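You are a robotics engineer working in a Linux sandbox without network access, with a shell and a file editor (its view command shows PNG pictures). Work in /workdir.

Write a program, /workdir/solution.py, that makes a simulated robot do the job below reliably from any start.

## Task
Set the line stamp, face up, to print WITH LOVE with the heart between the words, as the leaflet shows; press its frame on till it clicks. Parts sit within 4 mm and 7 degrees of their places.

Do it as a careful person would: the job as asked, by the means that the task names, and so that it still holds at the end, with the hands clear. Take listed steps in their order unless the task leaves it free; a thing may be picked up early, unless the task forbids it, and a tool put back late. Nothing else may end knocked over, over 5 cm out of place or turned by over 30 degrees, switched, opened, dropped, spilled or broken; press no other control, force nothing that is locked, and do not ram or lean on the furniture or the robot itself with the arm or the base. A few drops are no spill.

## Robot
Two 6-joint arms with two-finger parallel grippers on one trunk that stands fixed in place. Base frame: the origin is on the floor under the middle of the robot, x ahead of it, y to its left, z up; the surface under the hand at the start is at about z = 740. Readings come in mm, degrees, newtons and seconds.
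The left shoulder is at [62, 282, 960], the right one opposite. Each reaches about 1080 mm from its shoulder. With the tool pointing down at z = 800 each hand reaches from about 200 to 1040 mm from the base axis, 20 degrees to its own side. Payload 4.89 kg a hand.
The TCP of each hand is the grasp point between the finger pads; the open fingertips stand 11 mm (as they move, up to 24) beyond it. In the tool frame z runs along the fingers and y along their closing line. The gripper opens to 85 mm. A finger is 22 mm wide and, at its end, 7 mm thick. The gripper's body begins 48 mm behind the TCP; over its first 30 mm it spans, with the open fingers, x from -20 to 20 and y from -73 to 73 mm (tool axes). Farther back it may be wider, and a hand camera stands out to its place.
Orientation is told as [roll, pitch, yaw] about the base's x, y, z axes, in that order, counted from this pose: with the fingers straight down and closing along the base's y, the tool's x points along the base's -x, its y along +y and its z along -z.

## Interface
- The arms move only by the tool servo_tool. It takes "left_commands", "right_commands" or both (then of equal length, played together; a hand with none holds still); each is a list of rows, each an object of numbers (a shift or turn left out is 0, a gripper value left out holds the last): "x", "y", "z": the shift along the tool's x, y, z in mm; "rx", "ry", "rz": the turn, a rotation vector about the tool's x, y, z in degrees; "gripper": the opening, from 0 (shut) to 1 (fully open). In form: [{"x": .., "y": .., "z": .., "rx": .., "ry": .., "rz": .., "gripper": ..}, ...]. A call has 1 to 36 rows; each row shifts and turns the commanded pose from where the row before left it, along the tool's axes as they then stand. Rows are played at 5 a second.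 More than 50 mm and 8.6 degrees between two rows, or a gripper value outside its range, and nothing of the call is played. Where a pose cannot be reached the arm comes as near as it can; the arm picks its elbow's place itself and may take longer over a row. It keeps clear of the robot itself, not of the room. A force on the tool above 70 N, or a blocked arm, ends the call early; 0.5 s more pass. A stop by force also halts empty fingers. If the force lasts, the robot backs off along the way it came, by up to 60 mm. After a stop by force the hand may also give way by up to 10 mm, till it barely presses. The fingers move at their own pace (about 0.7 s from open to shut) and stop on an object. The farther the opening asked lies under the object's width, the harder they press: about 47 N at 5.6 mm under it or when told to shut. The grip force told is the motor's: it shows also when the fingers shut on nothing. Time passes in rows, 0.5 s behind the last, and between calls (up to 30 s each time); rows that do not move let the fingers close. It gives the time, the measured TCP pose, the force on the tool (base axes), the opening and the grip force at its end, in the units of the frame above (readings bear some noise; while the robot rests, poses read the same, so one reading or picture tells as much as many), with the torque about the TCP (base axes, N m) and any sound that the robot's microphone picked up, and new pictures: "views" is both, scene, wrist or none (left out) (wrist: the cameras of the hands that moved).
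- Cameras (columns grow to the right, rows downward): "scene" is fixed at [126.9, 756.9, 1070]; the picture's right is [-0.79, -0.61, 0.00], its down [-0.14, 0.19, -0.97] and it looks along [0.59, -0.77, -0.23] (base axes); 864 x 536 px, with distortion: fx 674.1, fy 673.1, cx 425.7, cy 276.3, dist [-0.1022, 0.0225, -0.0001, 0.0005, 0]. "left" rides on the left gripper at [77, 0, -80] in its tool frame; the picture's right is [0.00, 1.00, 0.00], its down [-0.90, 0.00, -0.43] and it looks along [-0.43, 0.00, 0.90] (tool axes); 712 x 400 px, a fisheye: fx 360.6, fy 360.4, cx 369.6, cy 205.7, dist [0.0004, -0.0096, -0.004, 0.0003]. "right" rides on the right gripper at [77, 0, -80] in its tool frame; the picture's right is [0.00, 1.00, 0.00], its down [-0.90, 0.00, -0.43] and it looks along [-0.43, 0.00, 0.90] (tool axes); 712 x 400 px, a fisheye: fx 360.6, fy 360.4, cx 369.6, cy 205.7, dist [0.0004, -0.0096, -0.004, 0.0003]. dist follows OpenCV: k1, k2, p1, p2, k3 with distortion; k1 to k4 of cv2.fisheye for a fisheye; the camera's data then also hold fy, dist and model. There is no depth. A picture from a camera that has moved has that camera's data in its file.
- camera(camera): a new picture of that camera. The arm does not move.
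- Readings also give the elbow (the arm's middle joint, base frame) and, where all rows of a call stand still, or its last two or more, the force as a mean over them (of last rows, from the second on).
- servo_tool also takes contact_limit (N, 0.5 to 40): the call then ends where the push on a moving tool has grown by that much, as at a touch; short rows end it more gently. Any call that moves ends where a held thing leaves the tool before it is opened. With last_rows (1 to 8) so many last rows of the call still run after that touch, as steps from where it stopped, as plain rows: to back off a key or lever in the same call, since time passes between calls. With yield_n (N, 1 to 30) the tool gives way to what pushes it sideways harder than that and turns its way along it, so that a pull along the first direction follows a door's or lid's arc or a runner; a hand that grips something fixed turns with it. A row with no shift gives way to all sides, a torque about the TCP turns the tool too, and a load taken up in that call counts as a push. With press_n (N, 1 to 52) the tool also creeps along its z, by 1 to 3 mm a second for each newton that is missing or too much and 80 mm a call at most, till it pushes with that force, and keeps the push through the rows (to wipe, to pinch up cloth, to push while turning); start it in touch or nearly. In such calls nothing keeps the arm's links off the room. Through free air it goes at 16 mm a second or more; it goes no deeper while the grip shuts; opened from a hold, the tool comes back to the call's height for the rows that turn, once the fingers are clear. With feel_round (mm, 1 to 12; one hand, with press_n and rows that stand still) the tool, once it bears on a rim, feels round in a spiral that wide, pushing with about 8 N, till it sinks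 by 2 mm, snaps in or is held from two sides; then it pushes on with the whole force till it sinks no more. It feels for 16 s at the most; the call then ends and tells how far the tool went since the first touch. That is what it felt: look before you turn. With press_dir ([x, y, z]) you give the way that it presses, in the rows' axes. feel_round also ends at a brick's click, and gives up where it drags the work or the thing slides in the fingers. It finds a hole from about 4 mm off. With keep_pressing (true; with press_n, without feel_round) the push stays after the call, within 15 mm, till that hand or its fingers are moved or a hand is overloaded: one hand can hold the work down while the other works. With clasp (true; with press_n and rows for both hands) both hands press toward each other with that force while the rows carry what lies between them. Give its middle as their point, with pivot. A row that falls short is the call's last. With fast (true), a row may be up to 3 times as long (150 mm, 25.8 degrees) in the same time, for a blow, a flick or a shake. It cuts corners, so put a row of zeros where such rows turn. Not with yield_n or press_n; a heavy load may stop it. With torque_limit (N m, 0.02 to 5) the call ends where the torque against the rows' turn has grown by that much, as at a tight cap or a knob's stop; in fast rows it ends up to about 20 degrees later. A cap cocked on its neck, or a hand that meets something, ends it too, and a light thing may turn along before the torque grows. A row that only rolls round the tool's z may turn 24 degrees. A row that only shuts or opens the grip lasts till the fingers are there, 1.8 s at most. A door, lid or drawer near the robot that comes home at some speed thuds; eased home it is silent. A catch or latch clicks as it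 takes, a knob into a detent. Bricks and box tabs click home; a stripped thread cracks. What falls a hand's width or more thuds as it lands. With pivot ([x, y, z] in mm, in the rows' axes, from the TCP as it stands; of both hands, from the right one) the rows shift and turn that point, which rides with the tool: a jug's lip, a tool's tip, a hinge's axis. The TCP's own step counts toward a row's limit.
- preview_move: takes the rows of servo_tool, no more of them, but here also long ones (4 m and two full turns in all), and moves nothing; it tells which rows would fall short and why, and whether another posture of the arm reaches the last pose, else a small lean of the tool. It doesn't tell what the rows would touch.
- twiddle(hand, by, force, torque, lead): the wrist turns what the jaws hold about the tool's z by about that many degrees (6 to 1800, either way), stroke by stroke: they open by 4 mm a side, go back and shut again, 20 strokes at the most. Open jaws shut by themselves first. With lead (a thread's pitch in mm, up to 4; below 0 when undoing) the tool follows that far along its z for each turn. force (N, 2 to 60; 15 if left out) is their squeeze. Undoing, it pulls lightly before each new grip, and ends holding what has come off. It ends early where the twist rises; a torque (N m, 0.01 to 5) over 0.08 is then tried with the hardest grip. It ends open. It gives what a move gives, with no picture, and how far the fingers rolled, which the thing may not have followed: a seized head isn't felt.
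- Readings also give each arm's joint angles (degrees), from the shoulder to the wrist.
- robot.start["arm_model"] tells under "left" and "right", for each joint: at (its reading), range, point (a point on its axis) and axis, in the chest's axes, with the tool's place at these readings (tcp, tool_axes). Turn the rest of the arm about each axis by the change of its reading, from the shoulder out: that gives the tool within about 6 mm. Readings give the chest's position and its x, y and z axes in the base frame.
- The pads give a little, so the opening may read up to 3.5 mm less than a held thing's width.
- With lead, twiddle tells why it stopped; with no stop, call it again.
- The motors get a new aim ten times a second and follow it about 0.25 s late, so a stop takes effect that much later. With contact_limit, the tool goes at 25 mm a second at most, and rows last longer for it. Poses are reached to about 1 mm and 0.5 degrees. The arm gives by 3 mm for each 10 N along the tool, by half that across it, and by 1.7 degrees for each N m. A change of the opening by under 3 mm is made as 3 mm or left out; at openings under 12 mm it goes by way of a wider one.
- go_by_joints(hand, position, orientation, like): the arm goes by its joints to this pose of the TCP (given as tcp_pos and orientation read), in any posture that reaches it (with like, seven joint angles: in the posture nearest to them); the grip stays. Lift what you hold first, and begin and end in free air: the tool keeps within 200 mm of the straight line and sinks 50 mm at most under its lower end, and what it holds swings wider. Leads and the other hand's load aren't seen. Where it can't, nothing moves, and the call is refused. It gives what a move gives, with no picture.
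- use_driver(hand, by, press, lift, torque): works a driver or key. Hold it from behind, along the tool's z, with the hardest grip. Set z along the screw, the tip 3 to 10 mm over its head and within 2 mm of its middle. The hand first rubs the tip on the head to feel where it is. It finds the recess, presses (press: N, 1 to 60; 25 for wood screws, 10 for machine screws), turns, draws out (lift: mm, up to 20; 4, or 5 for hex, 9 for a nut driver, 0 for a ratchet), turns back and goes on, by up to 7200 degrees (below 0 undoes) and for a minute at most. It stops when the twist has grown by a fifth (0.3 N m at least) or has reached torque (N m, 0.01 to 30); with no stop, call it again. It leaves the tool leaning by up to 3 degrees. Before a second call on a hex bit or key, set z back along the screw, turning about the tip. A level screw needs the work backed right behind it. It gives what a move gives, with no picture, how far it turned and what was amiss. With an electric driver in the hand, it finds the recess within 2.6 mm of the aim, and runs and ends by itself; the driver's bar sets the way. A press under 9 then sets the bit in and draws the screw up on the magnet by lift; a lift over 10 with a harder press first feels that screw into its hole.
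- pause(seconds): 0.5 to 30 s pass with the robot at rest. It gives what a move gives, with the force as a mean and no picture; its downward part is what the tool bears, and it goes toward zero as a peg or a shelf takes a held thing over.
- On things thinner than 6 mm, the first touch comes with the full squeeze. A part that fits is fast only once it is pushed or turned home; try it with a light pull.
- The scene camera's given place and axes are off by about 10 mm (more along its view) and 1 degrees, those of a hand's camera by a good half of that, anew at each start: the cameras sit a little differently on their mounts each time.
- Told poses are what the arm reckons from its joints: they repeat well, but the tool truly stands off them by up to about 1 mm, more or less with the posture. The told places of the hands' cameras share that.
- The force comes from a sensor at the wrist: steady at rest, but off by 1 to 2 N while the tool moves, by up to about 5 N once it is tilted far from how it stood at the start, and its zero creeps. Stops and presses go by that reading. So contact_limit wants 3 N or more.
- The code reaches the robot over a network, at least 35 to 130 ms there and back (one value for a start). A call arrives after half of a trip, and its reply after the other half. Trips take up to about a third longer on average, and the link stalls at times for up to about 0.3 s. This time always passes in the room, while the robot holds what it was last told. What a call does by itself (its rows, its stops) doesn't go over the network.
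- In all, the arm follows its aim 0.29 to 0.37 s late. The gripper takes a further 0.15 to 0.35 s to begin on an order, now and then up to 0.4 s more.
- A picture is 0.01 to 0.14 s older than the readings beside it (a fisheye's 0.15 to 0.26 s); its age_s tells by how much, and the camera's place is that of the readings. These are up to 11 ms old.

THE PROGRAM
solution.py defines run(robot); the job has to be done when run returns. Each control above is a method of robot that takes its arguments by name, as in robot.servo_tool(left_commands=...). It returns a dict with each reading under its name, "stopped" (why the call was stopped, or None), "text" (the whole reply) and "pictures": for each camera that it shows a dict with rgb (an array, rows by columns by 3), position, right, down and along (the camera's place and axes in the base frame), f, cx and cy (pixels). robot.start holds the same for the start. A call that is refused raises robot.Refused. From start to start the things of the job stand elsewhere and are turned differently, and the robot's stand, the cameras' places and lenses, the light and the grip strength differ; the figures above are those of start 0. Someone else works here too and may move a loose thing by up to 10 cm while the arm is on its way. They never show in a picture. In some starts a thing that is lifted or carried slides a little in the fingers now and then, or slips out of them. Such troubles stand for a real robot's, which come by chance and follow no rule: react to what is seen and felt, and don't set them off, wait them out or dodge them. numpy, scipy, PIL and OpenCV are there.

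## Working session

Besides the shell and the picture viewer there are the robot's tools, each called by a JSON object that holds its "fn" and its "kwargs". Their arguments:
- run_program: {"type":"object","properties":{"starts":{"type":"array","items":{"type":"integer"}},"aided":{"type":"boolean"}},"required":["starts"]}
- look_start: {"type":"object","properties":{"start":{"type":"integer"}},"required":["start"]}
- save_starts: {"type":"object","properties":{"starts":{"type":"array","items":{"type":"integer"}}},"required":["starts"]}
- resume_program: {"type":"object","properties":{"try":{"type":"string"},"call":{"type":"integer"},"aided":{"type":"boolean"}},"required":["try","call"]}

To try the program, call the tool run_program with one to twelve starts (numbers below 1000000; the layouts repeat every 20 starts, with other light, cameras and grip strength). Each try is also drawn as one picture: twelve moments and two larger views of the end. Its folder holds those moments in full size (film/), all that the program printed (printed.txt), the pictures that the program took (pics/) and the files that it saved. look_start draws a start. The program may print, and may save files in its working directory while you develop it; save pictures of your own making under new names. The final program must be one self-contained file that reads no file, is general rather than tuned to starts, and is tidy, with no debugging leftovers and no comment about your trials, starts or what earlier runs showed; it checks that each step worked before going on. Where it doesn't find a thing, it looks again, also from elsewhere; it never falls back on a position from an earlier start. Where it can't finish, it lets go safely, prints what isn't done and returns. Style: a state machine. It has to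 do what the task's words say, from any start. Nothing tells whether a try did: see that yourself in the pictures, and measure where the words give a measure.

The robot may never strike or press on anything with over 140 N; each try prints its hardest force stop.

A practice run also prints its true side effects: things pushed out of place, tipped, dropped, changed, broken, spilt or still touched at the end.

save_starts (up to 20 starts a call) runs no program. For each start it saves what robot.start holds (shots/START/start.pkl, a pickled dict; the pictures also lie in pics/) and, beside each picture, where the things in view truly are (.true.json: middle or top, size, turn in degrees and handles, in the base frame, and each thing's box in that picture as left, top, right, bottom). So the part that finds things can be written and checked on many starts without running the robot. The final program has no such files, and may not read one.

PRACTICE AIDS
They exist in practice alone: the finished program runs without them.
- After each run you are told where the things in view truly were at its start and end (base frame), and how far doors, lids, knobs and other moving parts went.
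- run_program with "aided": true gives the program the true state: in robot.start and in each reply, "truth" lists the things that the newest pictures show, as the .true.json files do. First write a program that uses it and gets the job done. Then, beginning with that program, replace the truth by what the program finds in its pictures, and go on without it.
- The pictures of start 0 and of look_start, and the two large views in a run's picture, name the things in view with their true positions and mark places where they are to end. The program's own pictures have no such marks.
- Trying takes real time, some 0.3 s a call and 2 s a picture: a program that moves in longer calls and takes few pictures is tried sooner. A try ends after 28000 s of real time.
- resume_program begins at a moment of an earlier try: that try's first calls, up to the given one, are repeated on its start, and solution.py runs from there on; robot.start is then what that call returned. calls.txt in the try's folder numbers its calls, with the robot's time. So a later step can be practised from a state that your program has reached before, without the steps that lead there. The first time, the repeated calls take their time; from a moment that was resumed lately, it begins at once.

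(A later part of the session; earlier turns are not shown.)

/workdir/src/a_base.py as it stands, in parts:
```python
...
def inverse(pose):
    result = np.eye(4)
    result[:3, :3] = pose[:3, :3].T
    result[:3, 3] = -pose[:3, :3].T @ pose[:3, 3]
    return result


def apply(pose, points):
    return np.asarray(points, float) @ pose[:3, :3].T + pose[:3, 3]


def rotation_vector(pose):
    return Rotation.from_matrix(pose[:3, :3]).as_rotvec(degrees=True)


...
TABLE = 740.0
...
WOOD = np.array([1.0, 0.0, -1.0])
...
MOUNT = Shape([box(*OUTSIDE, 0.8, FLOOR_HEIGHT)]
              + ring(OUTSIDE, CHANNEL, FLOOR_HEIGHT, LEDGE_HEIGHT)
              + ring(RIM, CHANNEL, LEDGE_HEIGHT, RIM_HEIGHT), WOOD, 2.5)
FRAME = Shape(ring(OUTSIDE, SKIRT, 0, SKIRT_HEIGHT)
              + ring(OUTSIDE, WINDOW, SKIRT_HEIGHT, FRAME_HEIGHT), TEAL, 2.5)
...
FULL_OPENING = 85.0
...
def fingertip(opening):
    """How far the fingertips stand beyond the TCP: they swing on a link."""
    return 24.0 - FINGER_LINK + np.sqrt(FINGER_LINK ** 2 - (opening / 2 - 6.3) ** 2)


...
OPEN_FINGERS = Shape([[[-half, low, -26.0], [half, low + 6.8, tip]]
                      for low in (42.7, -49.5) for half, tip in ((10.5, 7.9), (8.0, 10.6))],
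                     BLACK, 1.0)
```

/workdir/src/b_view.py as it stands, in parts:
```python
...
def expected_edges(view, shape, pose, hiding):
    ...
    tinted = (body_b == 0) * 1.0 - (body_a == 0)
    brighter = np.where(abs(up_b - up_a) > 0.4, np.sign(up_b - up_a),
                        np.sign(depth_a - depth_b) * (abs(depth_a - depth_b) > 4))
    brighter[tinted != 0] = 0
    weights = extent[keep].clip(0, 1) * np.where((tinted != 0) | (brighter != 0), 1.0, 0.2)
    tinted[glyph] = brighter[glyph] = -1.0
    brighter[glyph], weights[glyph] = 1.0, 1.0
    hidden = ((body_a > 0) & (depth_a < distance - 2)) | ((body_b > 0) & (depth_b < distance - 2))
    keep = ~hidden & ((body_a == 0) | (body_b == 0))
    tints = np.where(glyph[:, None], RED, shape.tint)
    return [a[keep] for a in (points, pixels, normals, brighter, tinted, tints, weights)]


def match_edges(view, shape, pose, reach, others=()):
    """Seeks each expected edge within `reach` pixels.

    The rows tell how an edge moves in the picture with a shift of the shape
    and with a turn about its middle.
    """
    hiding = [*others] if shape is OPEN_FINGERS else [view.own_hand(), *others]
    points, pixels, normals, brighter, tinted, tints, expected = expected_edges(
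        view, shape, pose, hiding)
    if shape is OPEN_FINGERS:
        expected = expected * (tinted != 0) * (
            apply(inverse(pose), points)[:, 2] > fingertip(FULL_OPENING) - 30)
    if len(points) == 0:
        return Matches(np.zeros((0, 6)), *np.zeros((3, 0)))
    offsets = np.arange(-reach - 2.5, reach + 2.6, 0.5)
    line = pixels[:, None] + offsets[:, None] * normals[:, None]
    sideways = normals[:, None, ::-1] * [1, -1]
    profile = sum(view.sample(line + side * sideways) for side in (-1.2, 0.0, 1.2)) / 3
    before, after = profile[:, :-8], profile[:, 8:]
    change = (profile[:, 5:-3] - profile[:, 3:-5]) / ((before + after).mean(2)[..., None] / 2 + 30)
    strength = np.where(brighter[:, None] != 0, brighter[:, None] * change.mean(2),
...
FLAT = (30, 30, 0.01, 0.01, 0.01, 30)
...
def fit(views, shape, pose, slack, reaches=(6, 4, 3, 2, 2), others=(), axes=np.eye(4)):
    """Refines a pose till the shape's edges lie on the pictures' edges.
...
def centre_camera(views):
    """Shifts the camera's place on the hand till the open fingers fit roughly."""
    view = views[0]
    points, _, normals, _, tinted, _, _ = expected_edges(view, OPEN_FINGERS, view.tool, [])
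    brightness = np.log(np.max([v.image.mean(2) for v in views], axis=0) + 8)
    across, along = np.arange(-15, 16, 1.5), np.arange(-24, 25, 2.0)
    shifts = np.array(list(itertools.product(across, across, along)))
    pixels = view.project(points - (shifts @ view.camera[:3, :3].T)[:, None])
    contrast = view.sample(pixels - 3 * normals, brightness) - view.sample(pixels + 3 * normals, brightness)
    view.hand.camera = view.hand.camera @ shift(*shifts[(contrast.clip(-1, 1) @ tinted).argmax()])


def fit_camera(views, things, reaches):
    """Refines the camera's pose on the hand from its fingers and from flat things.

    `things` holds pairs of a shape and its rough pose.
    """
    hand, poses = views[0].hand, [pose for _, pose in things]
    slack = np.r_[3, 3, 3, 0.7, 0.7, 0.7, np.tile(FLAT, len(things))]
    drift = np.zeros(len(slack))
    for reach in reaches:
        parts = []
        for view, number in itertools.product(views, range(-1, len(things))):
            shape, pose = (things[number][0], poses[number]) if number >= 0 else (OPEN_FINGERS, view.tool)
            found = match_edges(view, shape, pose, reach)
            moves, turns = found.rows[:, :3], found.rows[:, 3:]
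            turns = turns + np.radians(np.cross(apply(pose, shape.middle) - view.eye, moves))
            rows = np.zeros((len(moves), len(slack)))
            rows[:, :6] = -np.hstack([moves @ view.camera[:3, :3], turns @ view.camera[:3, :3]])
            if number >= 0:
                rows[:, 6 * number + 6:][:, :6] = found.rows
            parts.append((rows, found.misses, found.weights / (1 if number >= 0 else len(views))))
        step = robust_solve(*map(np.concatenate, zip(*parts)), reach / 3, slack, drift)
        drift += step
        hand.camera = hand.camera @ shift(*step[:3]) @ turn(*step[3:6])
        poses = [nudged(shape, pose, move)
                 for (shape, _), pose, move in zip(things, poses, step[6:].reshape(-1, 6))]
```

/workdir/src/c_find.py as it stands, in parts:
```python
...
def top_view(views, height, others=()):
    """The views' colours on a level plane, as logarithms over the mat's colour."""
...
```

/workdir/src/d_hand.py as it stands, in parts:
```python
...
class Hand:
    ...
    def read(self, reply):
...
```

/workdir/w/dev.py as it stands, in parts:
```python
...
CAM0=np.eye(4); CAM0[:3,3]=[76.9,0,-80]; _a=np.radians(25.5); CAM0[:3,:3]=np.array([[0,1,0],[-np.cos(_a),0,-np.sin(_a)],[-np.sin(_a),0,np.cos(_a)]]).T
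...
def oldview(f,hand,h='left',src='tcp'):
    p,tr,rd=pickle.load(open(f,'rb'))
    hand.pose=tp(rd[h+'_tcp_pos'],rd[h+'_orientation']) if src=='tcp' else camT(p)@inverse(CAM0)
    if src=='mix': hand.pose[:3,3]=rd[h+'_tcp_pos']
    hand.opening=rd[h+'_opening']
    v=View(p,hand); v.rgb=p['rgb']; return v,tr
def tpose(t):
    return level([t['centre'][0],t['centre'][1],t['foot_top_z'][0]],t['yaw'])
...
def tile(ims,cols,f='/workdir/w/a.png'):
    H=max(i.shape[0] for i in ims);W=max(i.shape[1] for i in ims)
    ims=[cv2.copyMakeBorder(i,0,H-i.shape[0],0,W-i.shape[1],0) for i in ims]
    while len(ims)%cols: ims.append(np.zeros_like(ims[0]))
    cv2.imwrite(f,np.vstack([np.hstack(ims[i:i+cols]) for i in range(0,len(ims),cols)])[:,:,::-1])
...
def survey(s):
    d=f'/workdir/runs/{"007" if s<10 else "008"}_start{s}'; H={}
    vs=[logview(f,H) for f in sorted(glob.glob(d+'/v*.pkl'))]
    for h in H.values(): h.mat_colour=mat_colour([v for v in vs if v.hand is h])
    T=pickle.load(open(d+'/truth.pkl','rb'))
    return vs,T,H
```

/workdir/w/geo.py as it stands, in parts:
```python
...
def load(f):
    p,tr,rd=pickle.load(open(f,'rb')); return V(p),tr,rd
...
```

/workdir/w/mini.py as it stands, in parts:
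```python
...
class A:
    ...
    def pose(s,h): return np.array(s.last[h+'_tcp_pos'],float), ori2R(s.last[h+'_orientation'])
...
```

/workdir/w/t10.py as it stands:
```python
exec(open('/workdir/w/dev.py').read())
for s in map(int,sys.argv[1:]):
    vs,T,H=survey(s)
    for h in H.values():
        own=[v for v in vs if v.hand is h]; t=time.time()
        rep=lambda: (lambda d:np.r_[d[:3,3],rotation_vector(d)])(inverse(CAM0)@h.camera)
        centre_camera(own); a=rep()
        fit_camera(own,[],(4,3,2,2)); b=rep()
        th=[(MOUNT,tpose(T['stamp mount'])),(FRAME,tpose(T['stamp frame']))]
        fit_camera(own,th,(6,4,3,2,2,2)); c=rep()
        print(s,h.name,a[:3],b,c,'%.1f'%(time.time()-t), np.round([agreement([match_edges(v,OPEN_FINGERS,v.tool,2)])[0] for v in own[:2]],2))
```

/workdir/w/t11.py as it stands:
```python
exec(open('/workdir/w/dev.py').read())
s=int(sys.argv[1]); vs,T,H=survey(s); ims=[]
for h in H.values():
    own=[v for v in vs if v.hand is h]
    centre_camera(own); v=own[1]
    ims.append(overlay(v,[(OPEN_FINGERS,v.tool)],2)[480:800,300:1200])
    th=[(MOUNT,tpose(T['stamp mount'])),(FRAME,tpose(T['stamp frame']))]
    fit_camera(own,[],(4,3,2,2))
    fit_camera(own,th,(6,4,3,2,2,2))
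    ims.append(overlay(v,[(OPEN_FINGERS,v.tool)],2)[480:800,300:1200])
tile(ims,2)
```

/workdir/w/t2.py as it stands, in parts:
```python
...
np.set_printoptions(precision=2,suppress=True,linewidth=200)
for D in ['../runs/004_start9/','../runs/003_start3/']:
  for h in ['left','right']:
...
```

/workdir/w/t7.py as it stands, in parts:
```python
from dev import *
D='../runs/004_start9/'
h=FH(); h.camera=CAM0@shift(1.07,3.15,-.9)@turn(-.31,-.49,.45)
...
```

View /workdir/w/a.png

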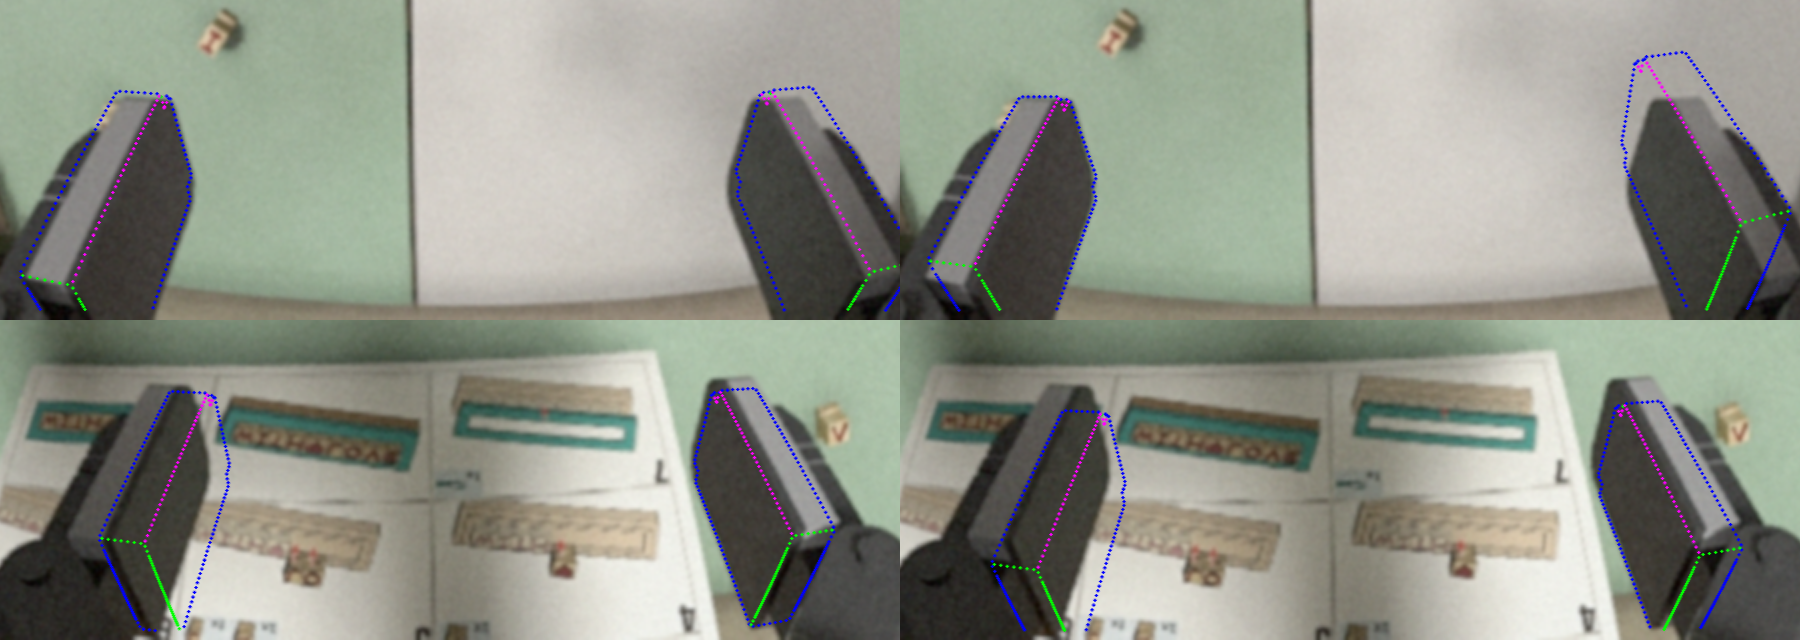

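```bash
cd /workdir; python - <<'EOF'
s=open('src/b_view.py').read()
s=s.replace("""    keep = ~hidden & ((body_a == 0) | (body_b == 0))
""","""    keep = ~hidden & ((body_a == 0) | (body_b == 0))
    if shape is OPEN_FINGERS:
        _, y, z = apply(inverse(pose), points).T
        keep &= (tinted != 0) & (z > -19) & ((abs(y) < 43) | (z > 7))
""")
s=s.replace("""    if shape is OPEN_FINGERS:
        expected = expected * (tinted != 0) * (
            apply(inverse(pose), points)[:, 2] > fingertip(FULL_OPENING) - 30)
""","")
s=s.replace("contrast.clip(-1, 1)","contrast.clip(-0.4, 0.4)").replace("np.max([v.image.mean(2) for v in views], axis=0)","np.mean([v.image.mean(2) for v in views], axis=0)")
open('src/b_view.py','w').write(s)
EOF
python w/t11.py 13; python w/t10.py `seq 0 19`
```

```text
0 left [-0.9   0.67 -3.06] [-0.4   0.88 -2.74 -0.09 -0.19 -0.13] [-0.06  1.61 -3.    0.31 -0.33 -0.09] 0.9 [0.89 0.77]
0 right [  1.51   2.39 -11.65] [  2.19   2.38 -10.47  -0.25  -0.32   0.37] [  2.81   3.73 -10.8    0.44  -0.59   0.41] 0.5 [0.87 0.8 ]
1 left [1.2  3.91 1.15] [ 1.22  2.61  0.46 -0.6  -0.04  0.32] [ 1.65  2.9   0.12 -0.44 -0.24  0.35] 0.9 [0.85 0.74]
1 right [ 7.81 -2.58 -3.83] [ 6.73 -2.95 -3.21 -0.42  0.45  0.55] [ 5.5  -2.2  -3.66  0.03  0.9   0.27] 0.6 [0.83 0.8 ]
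2 left [-2.1   0.89  1.76] [-1.82  0.94  2.18 -0.25 -0.24 -0.22] [-0.72  2.3   1.69  0.54 -0.7  -0.04] 0.9 [0.83 0.83]
2 right [-7.3  -2.04 -4.26] [-8.11 -3.19 -5.19 -0.26  0.31  0.48] [-8.44 -2.66 -5.29  0.02  0.41  0.35] 0.5 [0.86 0.87]
3 left [ 2.42 -9.   -6.46] [ 1.71 -8.73 -4.35 -0.07  0.23 -0.27] [ 1.6  -7.95 -5.2   0.29  0.41 -0.05] 0.9 [0.7  0.71]
3 right [-1.8  -1.16  5.94] [-0.88 -2.6   6.33 -0.27 -0.3   0.38] [-0.3  -1.89  6.08  0.16 -0.59  0.39] 0.5 [0.82 0.87]
4 left [  1.09  -0.26 -12.07] [  0.3   -0.28 -11.09  -0.13   0.04  -0.5 ] [  1.11   0.63 -11.74   0.31  -0.24  -0.3 ] 0.8 [0.81 0.72]
4 right [ 0.9  -0.54 -2.04] [ 1.29 -0.31 -1.34 -0.09 -0.06  0.09] [ 1.07  1.29 -1.9   0.84 -0.07 -0.17] 0.6 [0.82 0.78]
5 left [3.7  0.54 1.59] [ 2.66  0.39  2.97 -0.44  0.34  0.12] [ 3.05  0.94  2.99 -0.08  0.18  0.18] 0.9 [0.81 0.82]
5 right [ 5.   -2.08 -0.39] [ 4.64 -2.78  0.44 -0.42  0.14  0.37] [ 4.82 -2.47  0.32 -0.25  0.07  0.41] 0.5 [0.9  0.91]
6 left [ 4.3   0.44 -0.45] [ 3.09 -0.46 -1.15 -0.1   0.18 -0.06] [ 2.19  0.97 -3.24  0.37  0.61 -0.1 ] 0.9 [0.51 0.37]
6 right [ 4.96  6.32 -1.89] [ 4.68  5.46 -2.03 -0.5  -0.02  0.08] [ 4.55  5.82 -2.04 -0.29  0.03  0.05] 0.5 [0.84 0.81]
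7 left [ 2.4  -6.05  3.65] [ 1.96 -5.93  4.3  -0.   -0.2  -0.06] [ 2.5  -4.91  3.8   0.58 -0.47 -0.06] 0.8 [0.89 0.87]
7 right [-2.05  0.67 -9.93] [-2.27  0.05 -9.79 -0.48  0.24 -0.67] [-2.86  0.1  -9.77 -0.45  0.44 -0.82] 0.6 [0.87 0.88]
8 left [-0.61  1.17 -8.49] [-1.28  0.61 -7.92 -0.35  0.06 -0.3 ] [-0.71  1.29 -8.12  0.01 -0.16 -0.22] 1.0 [0.88 0.87]
8 right [ 1.78  1.76 -7.88] [ 2.34  2.   -6.93 -0.35 -0.19  0.1 ] [ 2.47  1.87 -7.02 -0.42 -0.3  -0.03] 0.6 [0.85 0.85]
9 left [-0.5   3.58 -2.28] [ 0.    2.75 -1.64 -0.44 -0.09  0.24] [ 0.96  3.04 -1.83 -0.29 -0.44  0.48] 1.0 [0.82 0.82]
9 right [ 5.4  -1.73 -3.99] [ 4.91 -2.17 -4.91 -0.2   0.44  0.25] [ 4.7  -1.56 -5.18  0.13  0.51  0.2 ] 0.5 [0.89 0.89]
10 left [ 4.8   0.08 -2.85] [ 3.43 -1.11 -3.44 -0.19  0.21 -0.69] [ 3.08 -0.05 -4.28  0.37  0.37 -0.7 ] 0.8 [0.79 0.78]
10 right [ 5.1   4.21 11.65] [ 4.75  2.84 11.45 -0.58 -0.14 -0.21] [ 4.77  2.88 11.5  -0.53 -0.18 -0.26] 0.9 [0.8  0.83]
11 left [-0.73 -1.91 -0.53] [-1.07 -2.13 -0.26 -0.41 -0.15 -0.42] [-0.98 -1.93 -0.34 -0.3  -0.2  -0.44] 1.0 [0.88 0.9 ]
11 right [ 4.41 -4.1   4.08] [ 3.31 -4.62  4.12 -0.09  0.39  0.36] [ 2.38 -3.94  4.31  0.43  0.76  0.16] 0.9 [0.7  0.66]
12 left [ 0.3  -0.38  3.83] [ 0.05 -1.48  3.99 -0.45  0.12 -0.12] [ 0.35 -1.07  3.77 -0.21 -0.02 -0.11] 0.9 [0.89 0.87]
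12 right [ 5.27  2.72 -3.98] [ 4.82  2.75 -2.13 -0.31  0.17  0.01] [ 4.75  3.15 -2.64 -0.12  0.11 -0.19] 0.9 [0.77 0.78]
13 left [-4.18 -1.81 13.15] [-3.39 -2.37 12.58 -0.27 -0.17 -0.23] [-2.83 -1.93 12.34 -0.01 -0.51 -0.34] 0.9 [0.81 0.82]
13 right [-1.2   0.42 -1.62] [-1.84  0.66 -1.73 -0.22  0.13  0.64] [-1.58  1.34 -1.71  0.18  0.02  0.67] 1.0 [0.82 0.82]
14 left [ -8.18  -2.27 -10.24] [-9.21 -2.03 -8.17 -0.17  0.65  0.04] [-8.85 -1.44 -8.65  0.11  0.47  0.02] 1.1 [0.77 0.84]
14 right [  1.98   5.66 -14.17] [  2.14   5.56 -13.64  -0.26   0.22   0.38] [  1.75   6.34 -13.85   0.13   0.36   0.3 ] 1.0 [0.79 0.85]
15 left [-1.51  0.84  6.07] [-2.21 -0.23  5.71 -0.39  0.21  0.24] [-1.87 -0.21  5.58 -0.38  0.04  0.25] 0.8 [0.82 0.86]
15 right [-0.06  6.86  1.63] [-0.43  5.18  0.48 -0.44 -0.03 -0.21] [-0.5   5.92  0.48  0.02 -0.   -0.22] 0.9 [0.79 0.69]
16 left [ -5.71   0.27 -10.31] [ -5.47   0.09 -10.04   0.08   0.13  -0.34] [ -4.86   1.82 -10.75   0.96  -0.12  -0.29] 0.9 [0.85 0.88]
16 right [ 3.47 -0.28  7.86] [ 4.24 -0.06  8.52 -0.21 -0.23 -0.5 ] [ 4.2   0.75  8.44  0.35 -0.25 -0.61] 0.9 [0.79 0.78]
17 left [-2.45 -1.17 -8.72] [-2.72 -1.21 -8.2  -0.25  0.31  0.01] [-2.61 -1.09 -8.27 -0.19  0.26 -0.01] 0.9 [0.87 0.9 ]
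17 right [-2.37  2.52  7.87] [-1.42  1.08  6.94 -0.41 -0.27  0.45] [-0.89  1.77  6.63  0.01 -0.53  0.48] 0.9 [0.84 0.84]
18 left [ 7.02 -4.17  7.06] [ 7.35 -4.77  6.99 -0.23  0.01  0.54] [ 7.8  -4.25  6.91  0.08 -0.17  0.64] 0.8 [0.88 0.7 ]
18 right [  0.81  -4.08 -13.92] [  0.88  -4.33 -13.64  -0.08  -0.18   0.  ] [  1.12  -3.2  -14.16   0.47  -0.32  -0.06] 0.9 [0.89 0.7 ]
19 left [-4.9   0.26 -4.54] [-5.33 -0.17 -5.92  0.02  0.2   0.48] [-4.49  0.57 -6.26  0.4  -0.18  0.51] 1.1 [0.84 0.88]
19 right [  8.4   -1.46 -15.42] [  7.69  -1.22 -14.2   -0.3    0.6    0.17] [  6.93  -0.37 -14.39   0.14   0.86   0.01] 0.9 [0.86 0.86]
```

View /workdir/w/a.png

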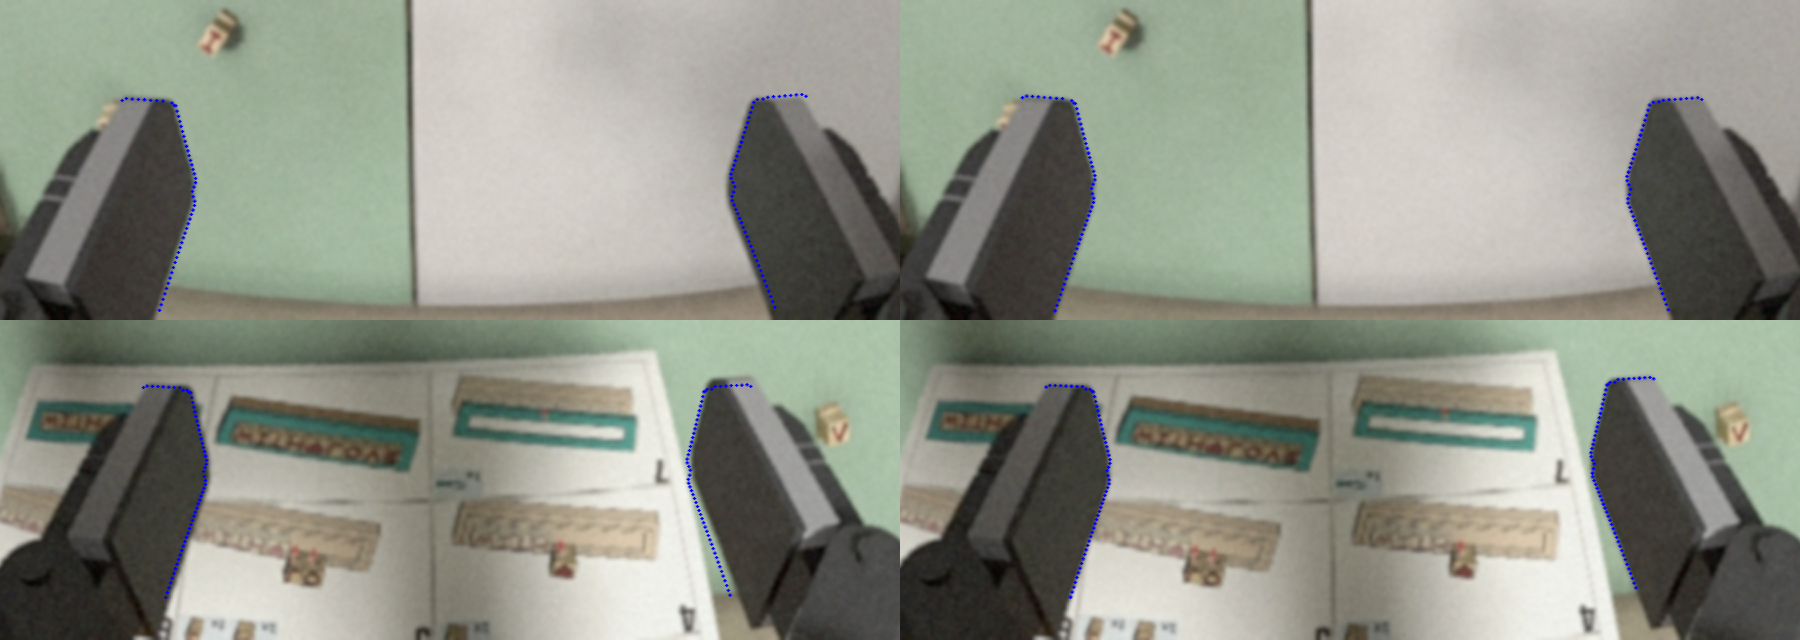

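```bash
cd /workdir; python w/t11.py 6; ls runs/003_start3/*.pkl | xargs -n1 basename | tr '\n' ' '; cat > w/t12.py <<'EOF'
exec(open('/workdir/w/dev.py').read())
for s,d in ((3,'003_start3'),(9,'004_start9')):
    vs,T,H=survey(s); h=H['left']; own=[v for v in vs if v.hand is h]
    rep=lambda: (lambda d:np.r_[d[:3,3],rotation_vector(d)])(inverse(CAM0)@h.camera)
    centre_camera(own); fit_camera(own,[],(4,3,2,2)); th=[(MOUNT,tpose(T['stamp mount'])),(FRAME,tpose(T['stamp frame']))]
    fit_camera(own,th,(6,4,3,2,2,2)); print(rep())
    ms=[oldview(f'/workdir/runs/{d}/m{i}.pkl',h)[0] for i in range(15)]
    P=fit(ms,MOUNT,tpose(T['stamp mount']),FLAT).pose
    def spread():
        E=[]
        for v in ms:
            f=fit([v],MOUNT,P,FLAT); e=inverse(P)@f.pose; E.append(np.r_[e[:2,3],rotation_vector(e)[2],f.score])
        E=np.array(E); print('  spread',E.std(0),E.mean(0),abs(E).max(0))
    spread()
    fit_camera([v for v in ms if v.opening>84],[(MOUNT,P)],(3,2,2,2)); print(rep()); spread()
EOF
python w/t12.py
```

```text
b_heart_type_block.pkl b_letter_e_type_block.pkl b_letter_h_type_block.pkl b_letter_i_type_block.pkl b_letter_l_type_block.pkl b_letter_o_type_block.pkl b_letter_t_type_block.pkl b_letter_v_type_block.pkl b_letter_w_type_block.pkl frame0.pkl frame1.pkl leaf0.pkl leaf1.pkl leaf2.pkl leaf3.pkl mount0.pkl mount1.pkl mount2.pkl [ 1.6  -7.95 -5.2   0.29  0.41 -0.05]Traceback (most recent call last):
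  File "/workdir/w/t12.py", line 7, in <module>
    ms=[oldview(f'/workdir/runs/{d}/m{i}.pkl',h)[0] for i in range(15)]
        ~~~~~~~^^^^^^^^^^^^^^^^^^^^^^^^^^^^^^^^^
  File "<string>", line 15, in oldview
FileNotFoundError: [Errno 2] No such file or directory: '/workdir/runs/003_start3/m0.pkl'
```

View /workdir/w/a.png

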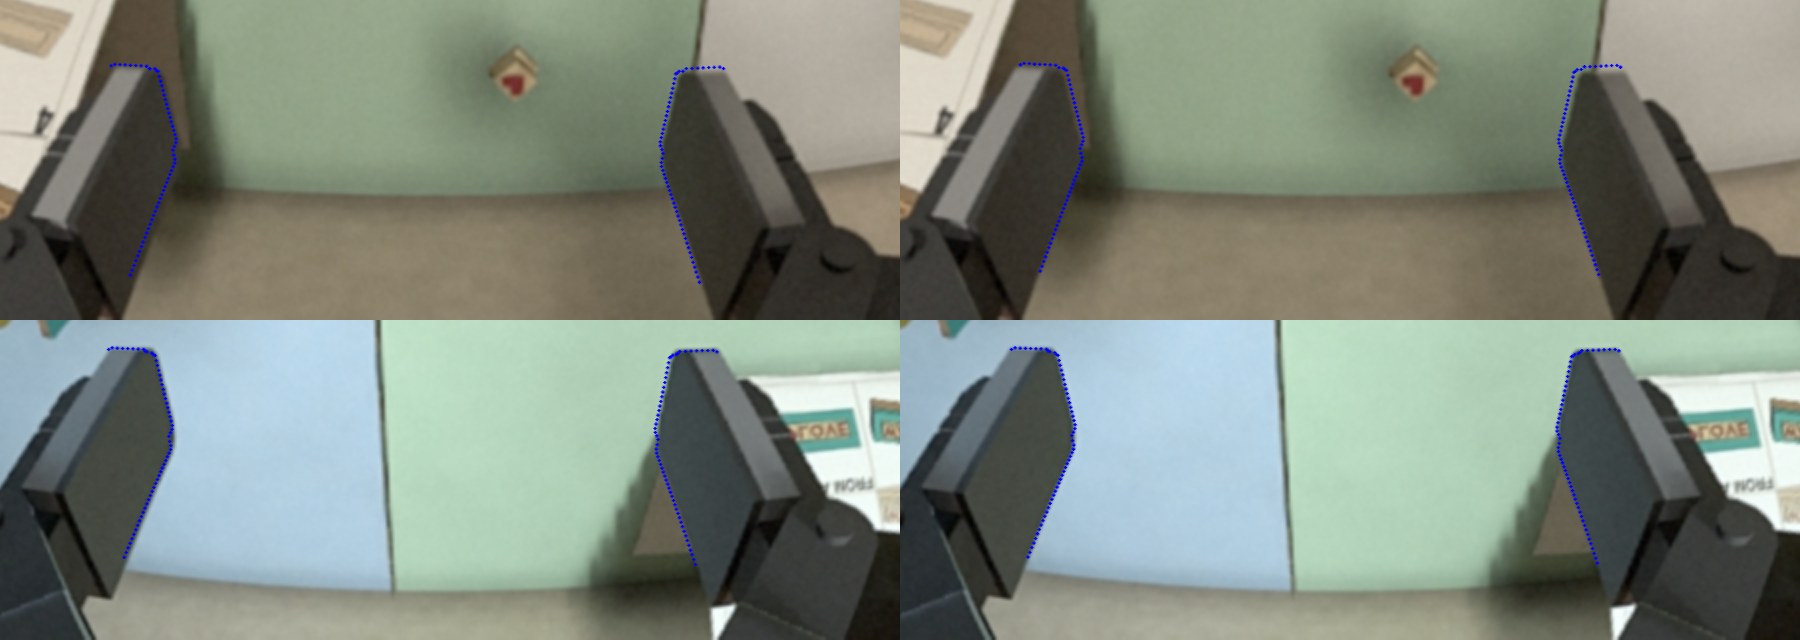

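```bash
cd /workdir; sed -i "s/for s,d in ((3,'003_start3'),(9,'004_start9'))/for s,d in ((9,'004_start9'),)/" w/t12.py; python w/t12.py; sed -i 's|found.weights / (1 if number >= 0 else len(views))|found.weights|' src/b_view.py;  python w/t12.py; python w/t10.py 6 3 11 0 18;
cat > w/t13.py <<'EOF'
exec(open('/workdir/w/dev.py').read())
for s in map(int,sys.argv[1:]):
    vs,T,H=survey(s)
    for h in H.values():
        own=[v for v in vs if v.hand is h]; centre_camera(own); fit_camera(own,[],(4,3,2,2))
        th=[(MOUNT,tpose(T['stamp mount'])),(FRAME,tpose(T['stamp frame']))]
        fit_camera(own,th,(6,4,3,2,2,2))
        for v in own:
            out=[]
            for sh,P in th:
                f=fit([v],sh,P,FLAT); out+=[*(f.pose[:2,3]-P[:2,3]),rotation_vector(inverse(P)@f.pose)[2],f.score,f.seen]
            print(s,h.name,v.tool[:2,3].round(),np.array(out))
EOF
python w/t13.py 6 12
```

```text
[ 0.96  3.04 -1.83 -0.29 -0.44  0.48]
  spread [0.2  0.14 0.05 0.05] [-0.   -0.   -0.05  0.73] [0.48 0.29 0.13 0.85]
[ 0.69  3.11 -1.93 -0.28 -0.35  0.39]
  spread [0.16 0.1  0.04 0.05] [-0.02  0.01  0.06  0.73] [0.33 0.25 0.11 0.85]
[ 0.97  3.01 -1.73 -0.3  -0.45  0.47]
  spread [0.22 0.14 0.05 0.05] [-0.01  0.   -0.05  0.73] [0.5  0.3  0.13 0.85]
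[ 0.7   3.04 -1.82 -0.29 -0.36  0.38]
  spread [0.17 0.11 0.05 0.05] [-0.03  0.01  0.05  0.73] [0.35 0.26 0.11 0.85]
6 left [ 4.3   0.44 -0.45] [ 2.79 -0.67 -1.09 -0.21  0.3  -0.11] [ 2.52  0.45 -1.72  0.39  0.41 -0.17] 0.8 [0.85 0.7 ]
6 right [ 4.96  6.32 -1.89] [ 4.7   5.1  -1.92 -0.7  -0.03  0.09] [ 4.57  5.78 -2.07 -0.31  0.02  0.05] 0.5 [0.84 0.81]
3 left [ 2.42 -9.   -6.46] [ 1.27 -9.21 -4.14 -0.33  0.4  -0.34] [ 1.66 -8.17 -4.67  0.25  0.36 -0.06] 0.8 [0.77 0.82]
3 right [-1.8  -1.16  5.94] [-0.62 -2.97  6.49 -0.49 -0.41  0.44] [-0.3  -1.91  6.07  0.15 -0.58  0.39] 0.4 [0.82 0.87]
11 left [-0.73 -1.91 -0.53] [-1.11 -2.79  0.01 -0.78 -0.14 -0.43] [-0.98 -1.96 -0.34 -0.31 -0.2  -0.44] 0.7 [0.89 0.91]
11 right [ 4.41 -4.1   4.08] [ 2.93 -4.95  4.25 -0.28  0.55  0.3 ] [ 2.49 -3.94  4.03  0.34  0.71  0.16] 0.9 [0.83 0.81]
0 left [-0.9   0.67 -3.06] [-0.35  0.81 -2.72 -0.13 -0.21 -0.13] [-0.06  1.61 -3.    0.3  -0.33 -0.1 ] 0.8 [0.88 0.77]
0 right [  1.51   2.39 -11.65] [  2.46   2.15 -10.38  -0.37  -0.43   0.41] [  2.85   3.71 -10.81   0.42  -0.6    0.41] 0.4 [0.87 0.81]
18 left [ 7.02 -4.17  7.06] [ 7.57 -5.39  7.29 -0.6  -0.08  0.58] [ 7.79 -4.26  6.85  0.07 -0.16  0.64] 0.8 [0.89 0.7 ]
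18 right [  0.81  -4.08 -13.92] [  1.04  -4.69 -13.5   -0.25  -0.25   0.02] [  1.11  -3.24 -14.08   0.45  -0.31  -0.05] 0.8 [0.89 0.7 ]
6 left [480. 360.] [ -0.36  -0.23  -0.07   0.78 683.31   0.45  -0.4    0.38   0.83 236.39]
6 left [740. 360.] [ -0.99  -0.67  -0.12   0.73 689.77  -5.    -1.7   -2.51   0.81  47.03]
6 left [740. 140.] [ -1.06   0.14  -0.1    0.82 574.79   0.01  -0.17   0.35   0.74 405.12]
6 left [480.  60.] [ -1.35  -0.67  -0.15   0.74 660.41  -0.63  -0.42   0.45   0.8  408.45]
6 right [ 479. -120.] [  0.6   -1.28   0.05   0.81 679.96   1.13  -2.33   0.4    0.78 464.35]
6 right [ 521. -400.] [  0.71  -1.17   0.09   0.84 638.74   1.05  -1.65   0.3    0.73 448.92]
12 left [480. 360.] [ -0.1   -1.95   0.27   0.77 570.9   -0.9   -3.86  -0.3    0.84 211.03]
12 left [740. 359.] [ -0.82  -1.64   0.37   0.71 687.57   0.     0.     0.     0.     0.  ]
12 left [741. 140.] [ -0.64  -1.95   0.27   0.77 702.48  -1.24  -3.21  -0.08   0.73 412.09]
12 left [541. 100.] [ -0.45  -1.9    0.27   0.77 647.24  -0.91  -2.87  -0.01   0.9  344.12]
12 right [ 540. -100.] [  0.1   -1.45   0.19   0.53 640.66  -0.84  -0.89  -0.01   0.87 222.44]
12 right [ 740. -139.] [  0.18  -1.96   0.3    0.66 697.68  -0.08  -1.57  -0.04   0.8  456.67]
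12 right [ 740. -360.] [  0.68  -1.82   0.34   0.78 692.93   0.05  -1.6   -0.02   0.96 396.87]
12 right [ 540. -359.] [  0.25  -1.43   0.38   0.74 364.15  -0.34  -1.61   0.09   0.83 464.43]
```

```bash
cd /workdir; python - <<'EOF'
s=open('w/dev.py').read()
s+='''
def survey2(s):
    import os
    vs,T,H=survey(s); f=f'/workdir/w/cam{s}.pkl'
    if not os.path.exists(f):
        for h in H.values():
            own=[v for v in vs if v.hand is h]; centre_camera(own); fit_camera(own,[],(4,3,2,2))
        pickle.dump({k:h.camera for k,h in H.items()},open(f,'wb'))
    for k,c in pickle.load(open(f,'rb')).items(): H[k].camera=c
    return vs,T,H
'''
open('w/dev.py','w').write(s)
EOF
cat > w/t9.py <<'EOF'
exec(open('/workdir/w/dev.py').read())
ims=[]
for s in map(int,sys.argv[1:]):
    vs,T,H=survey2(s); t=time.time()
    m,ok=top_view(vs,TABLE)
    ims.append(np.uint8((np.exp(m)*[130,160,120]*ok[...,None]).clip(0,255)))
    ims.append(np.uint8((np.dstack([m@WOOD*300,m@GREEN*700+200,m@BRIGHT*150+100])*ok[...,None]).clip(0,255)))
tile(ims,6)
EOF
python w/t9.py 6 11 13 16 1 8
```

```text
(no output)
```

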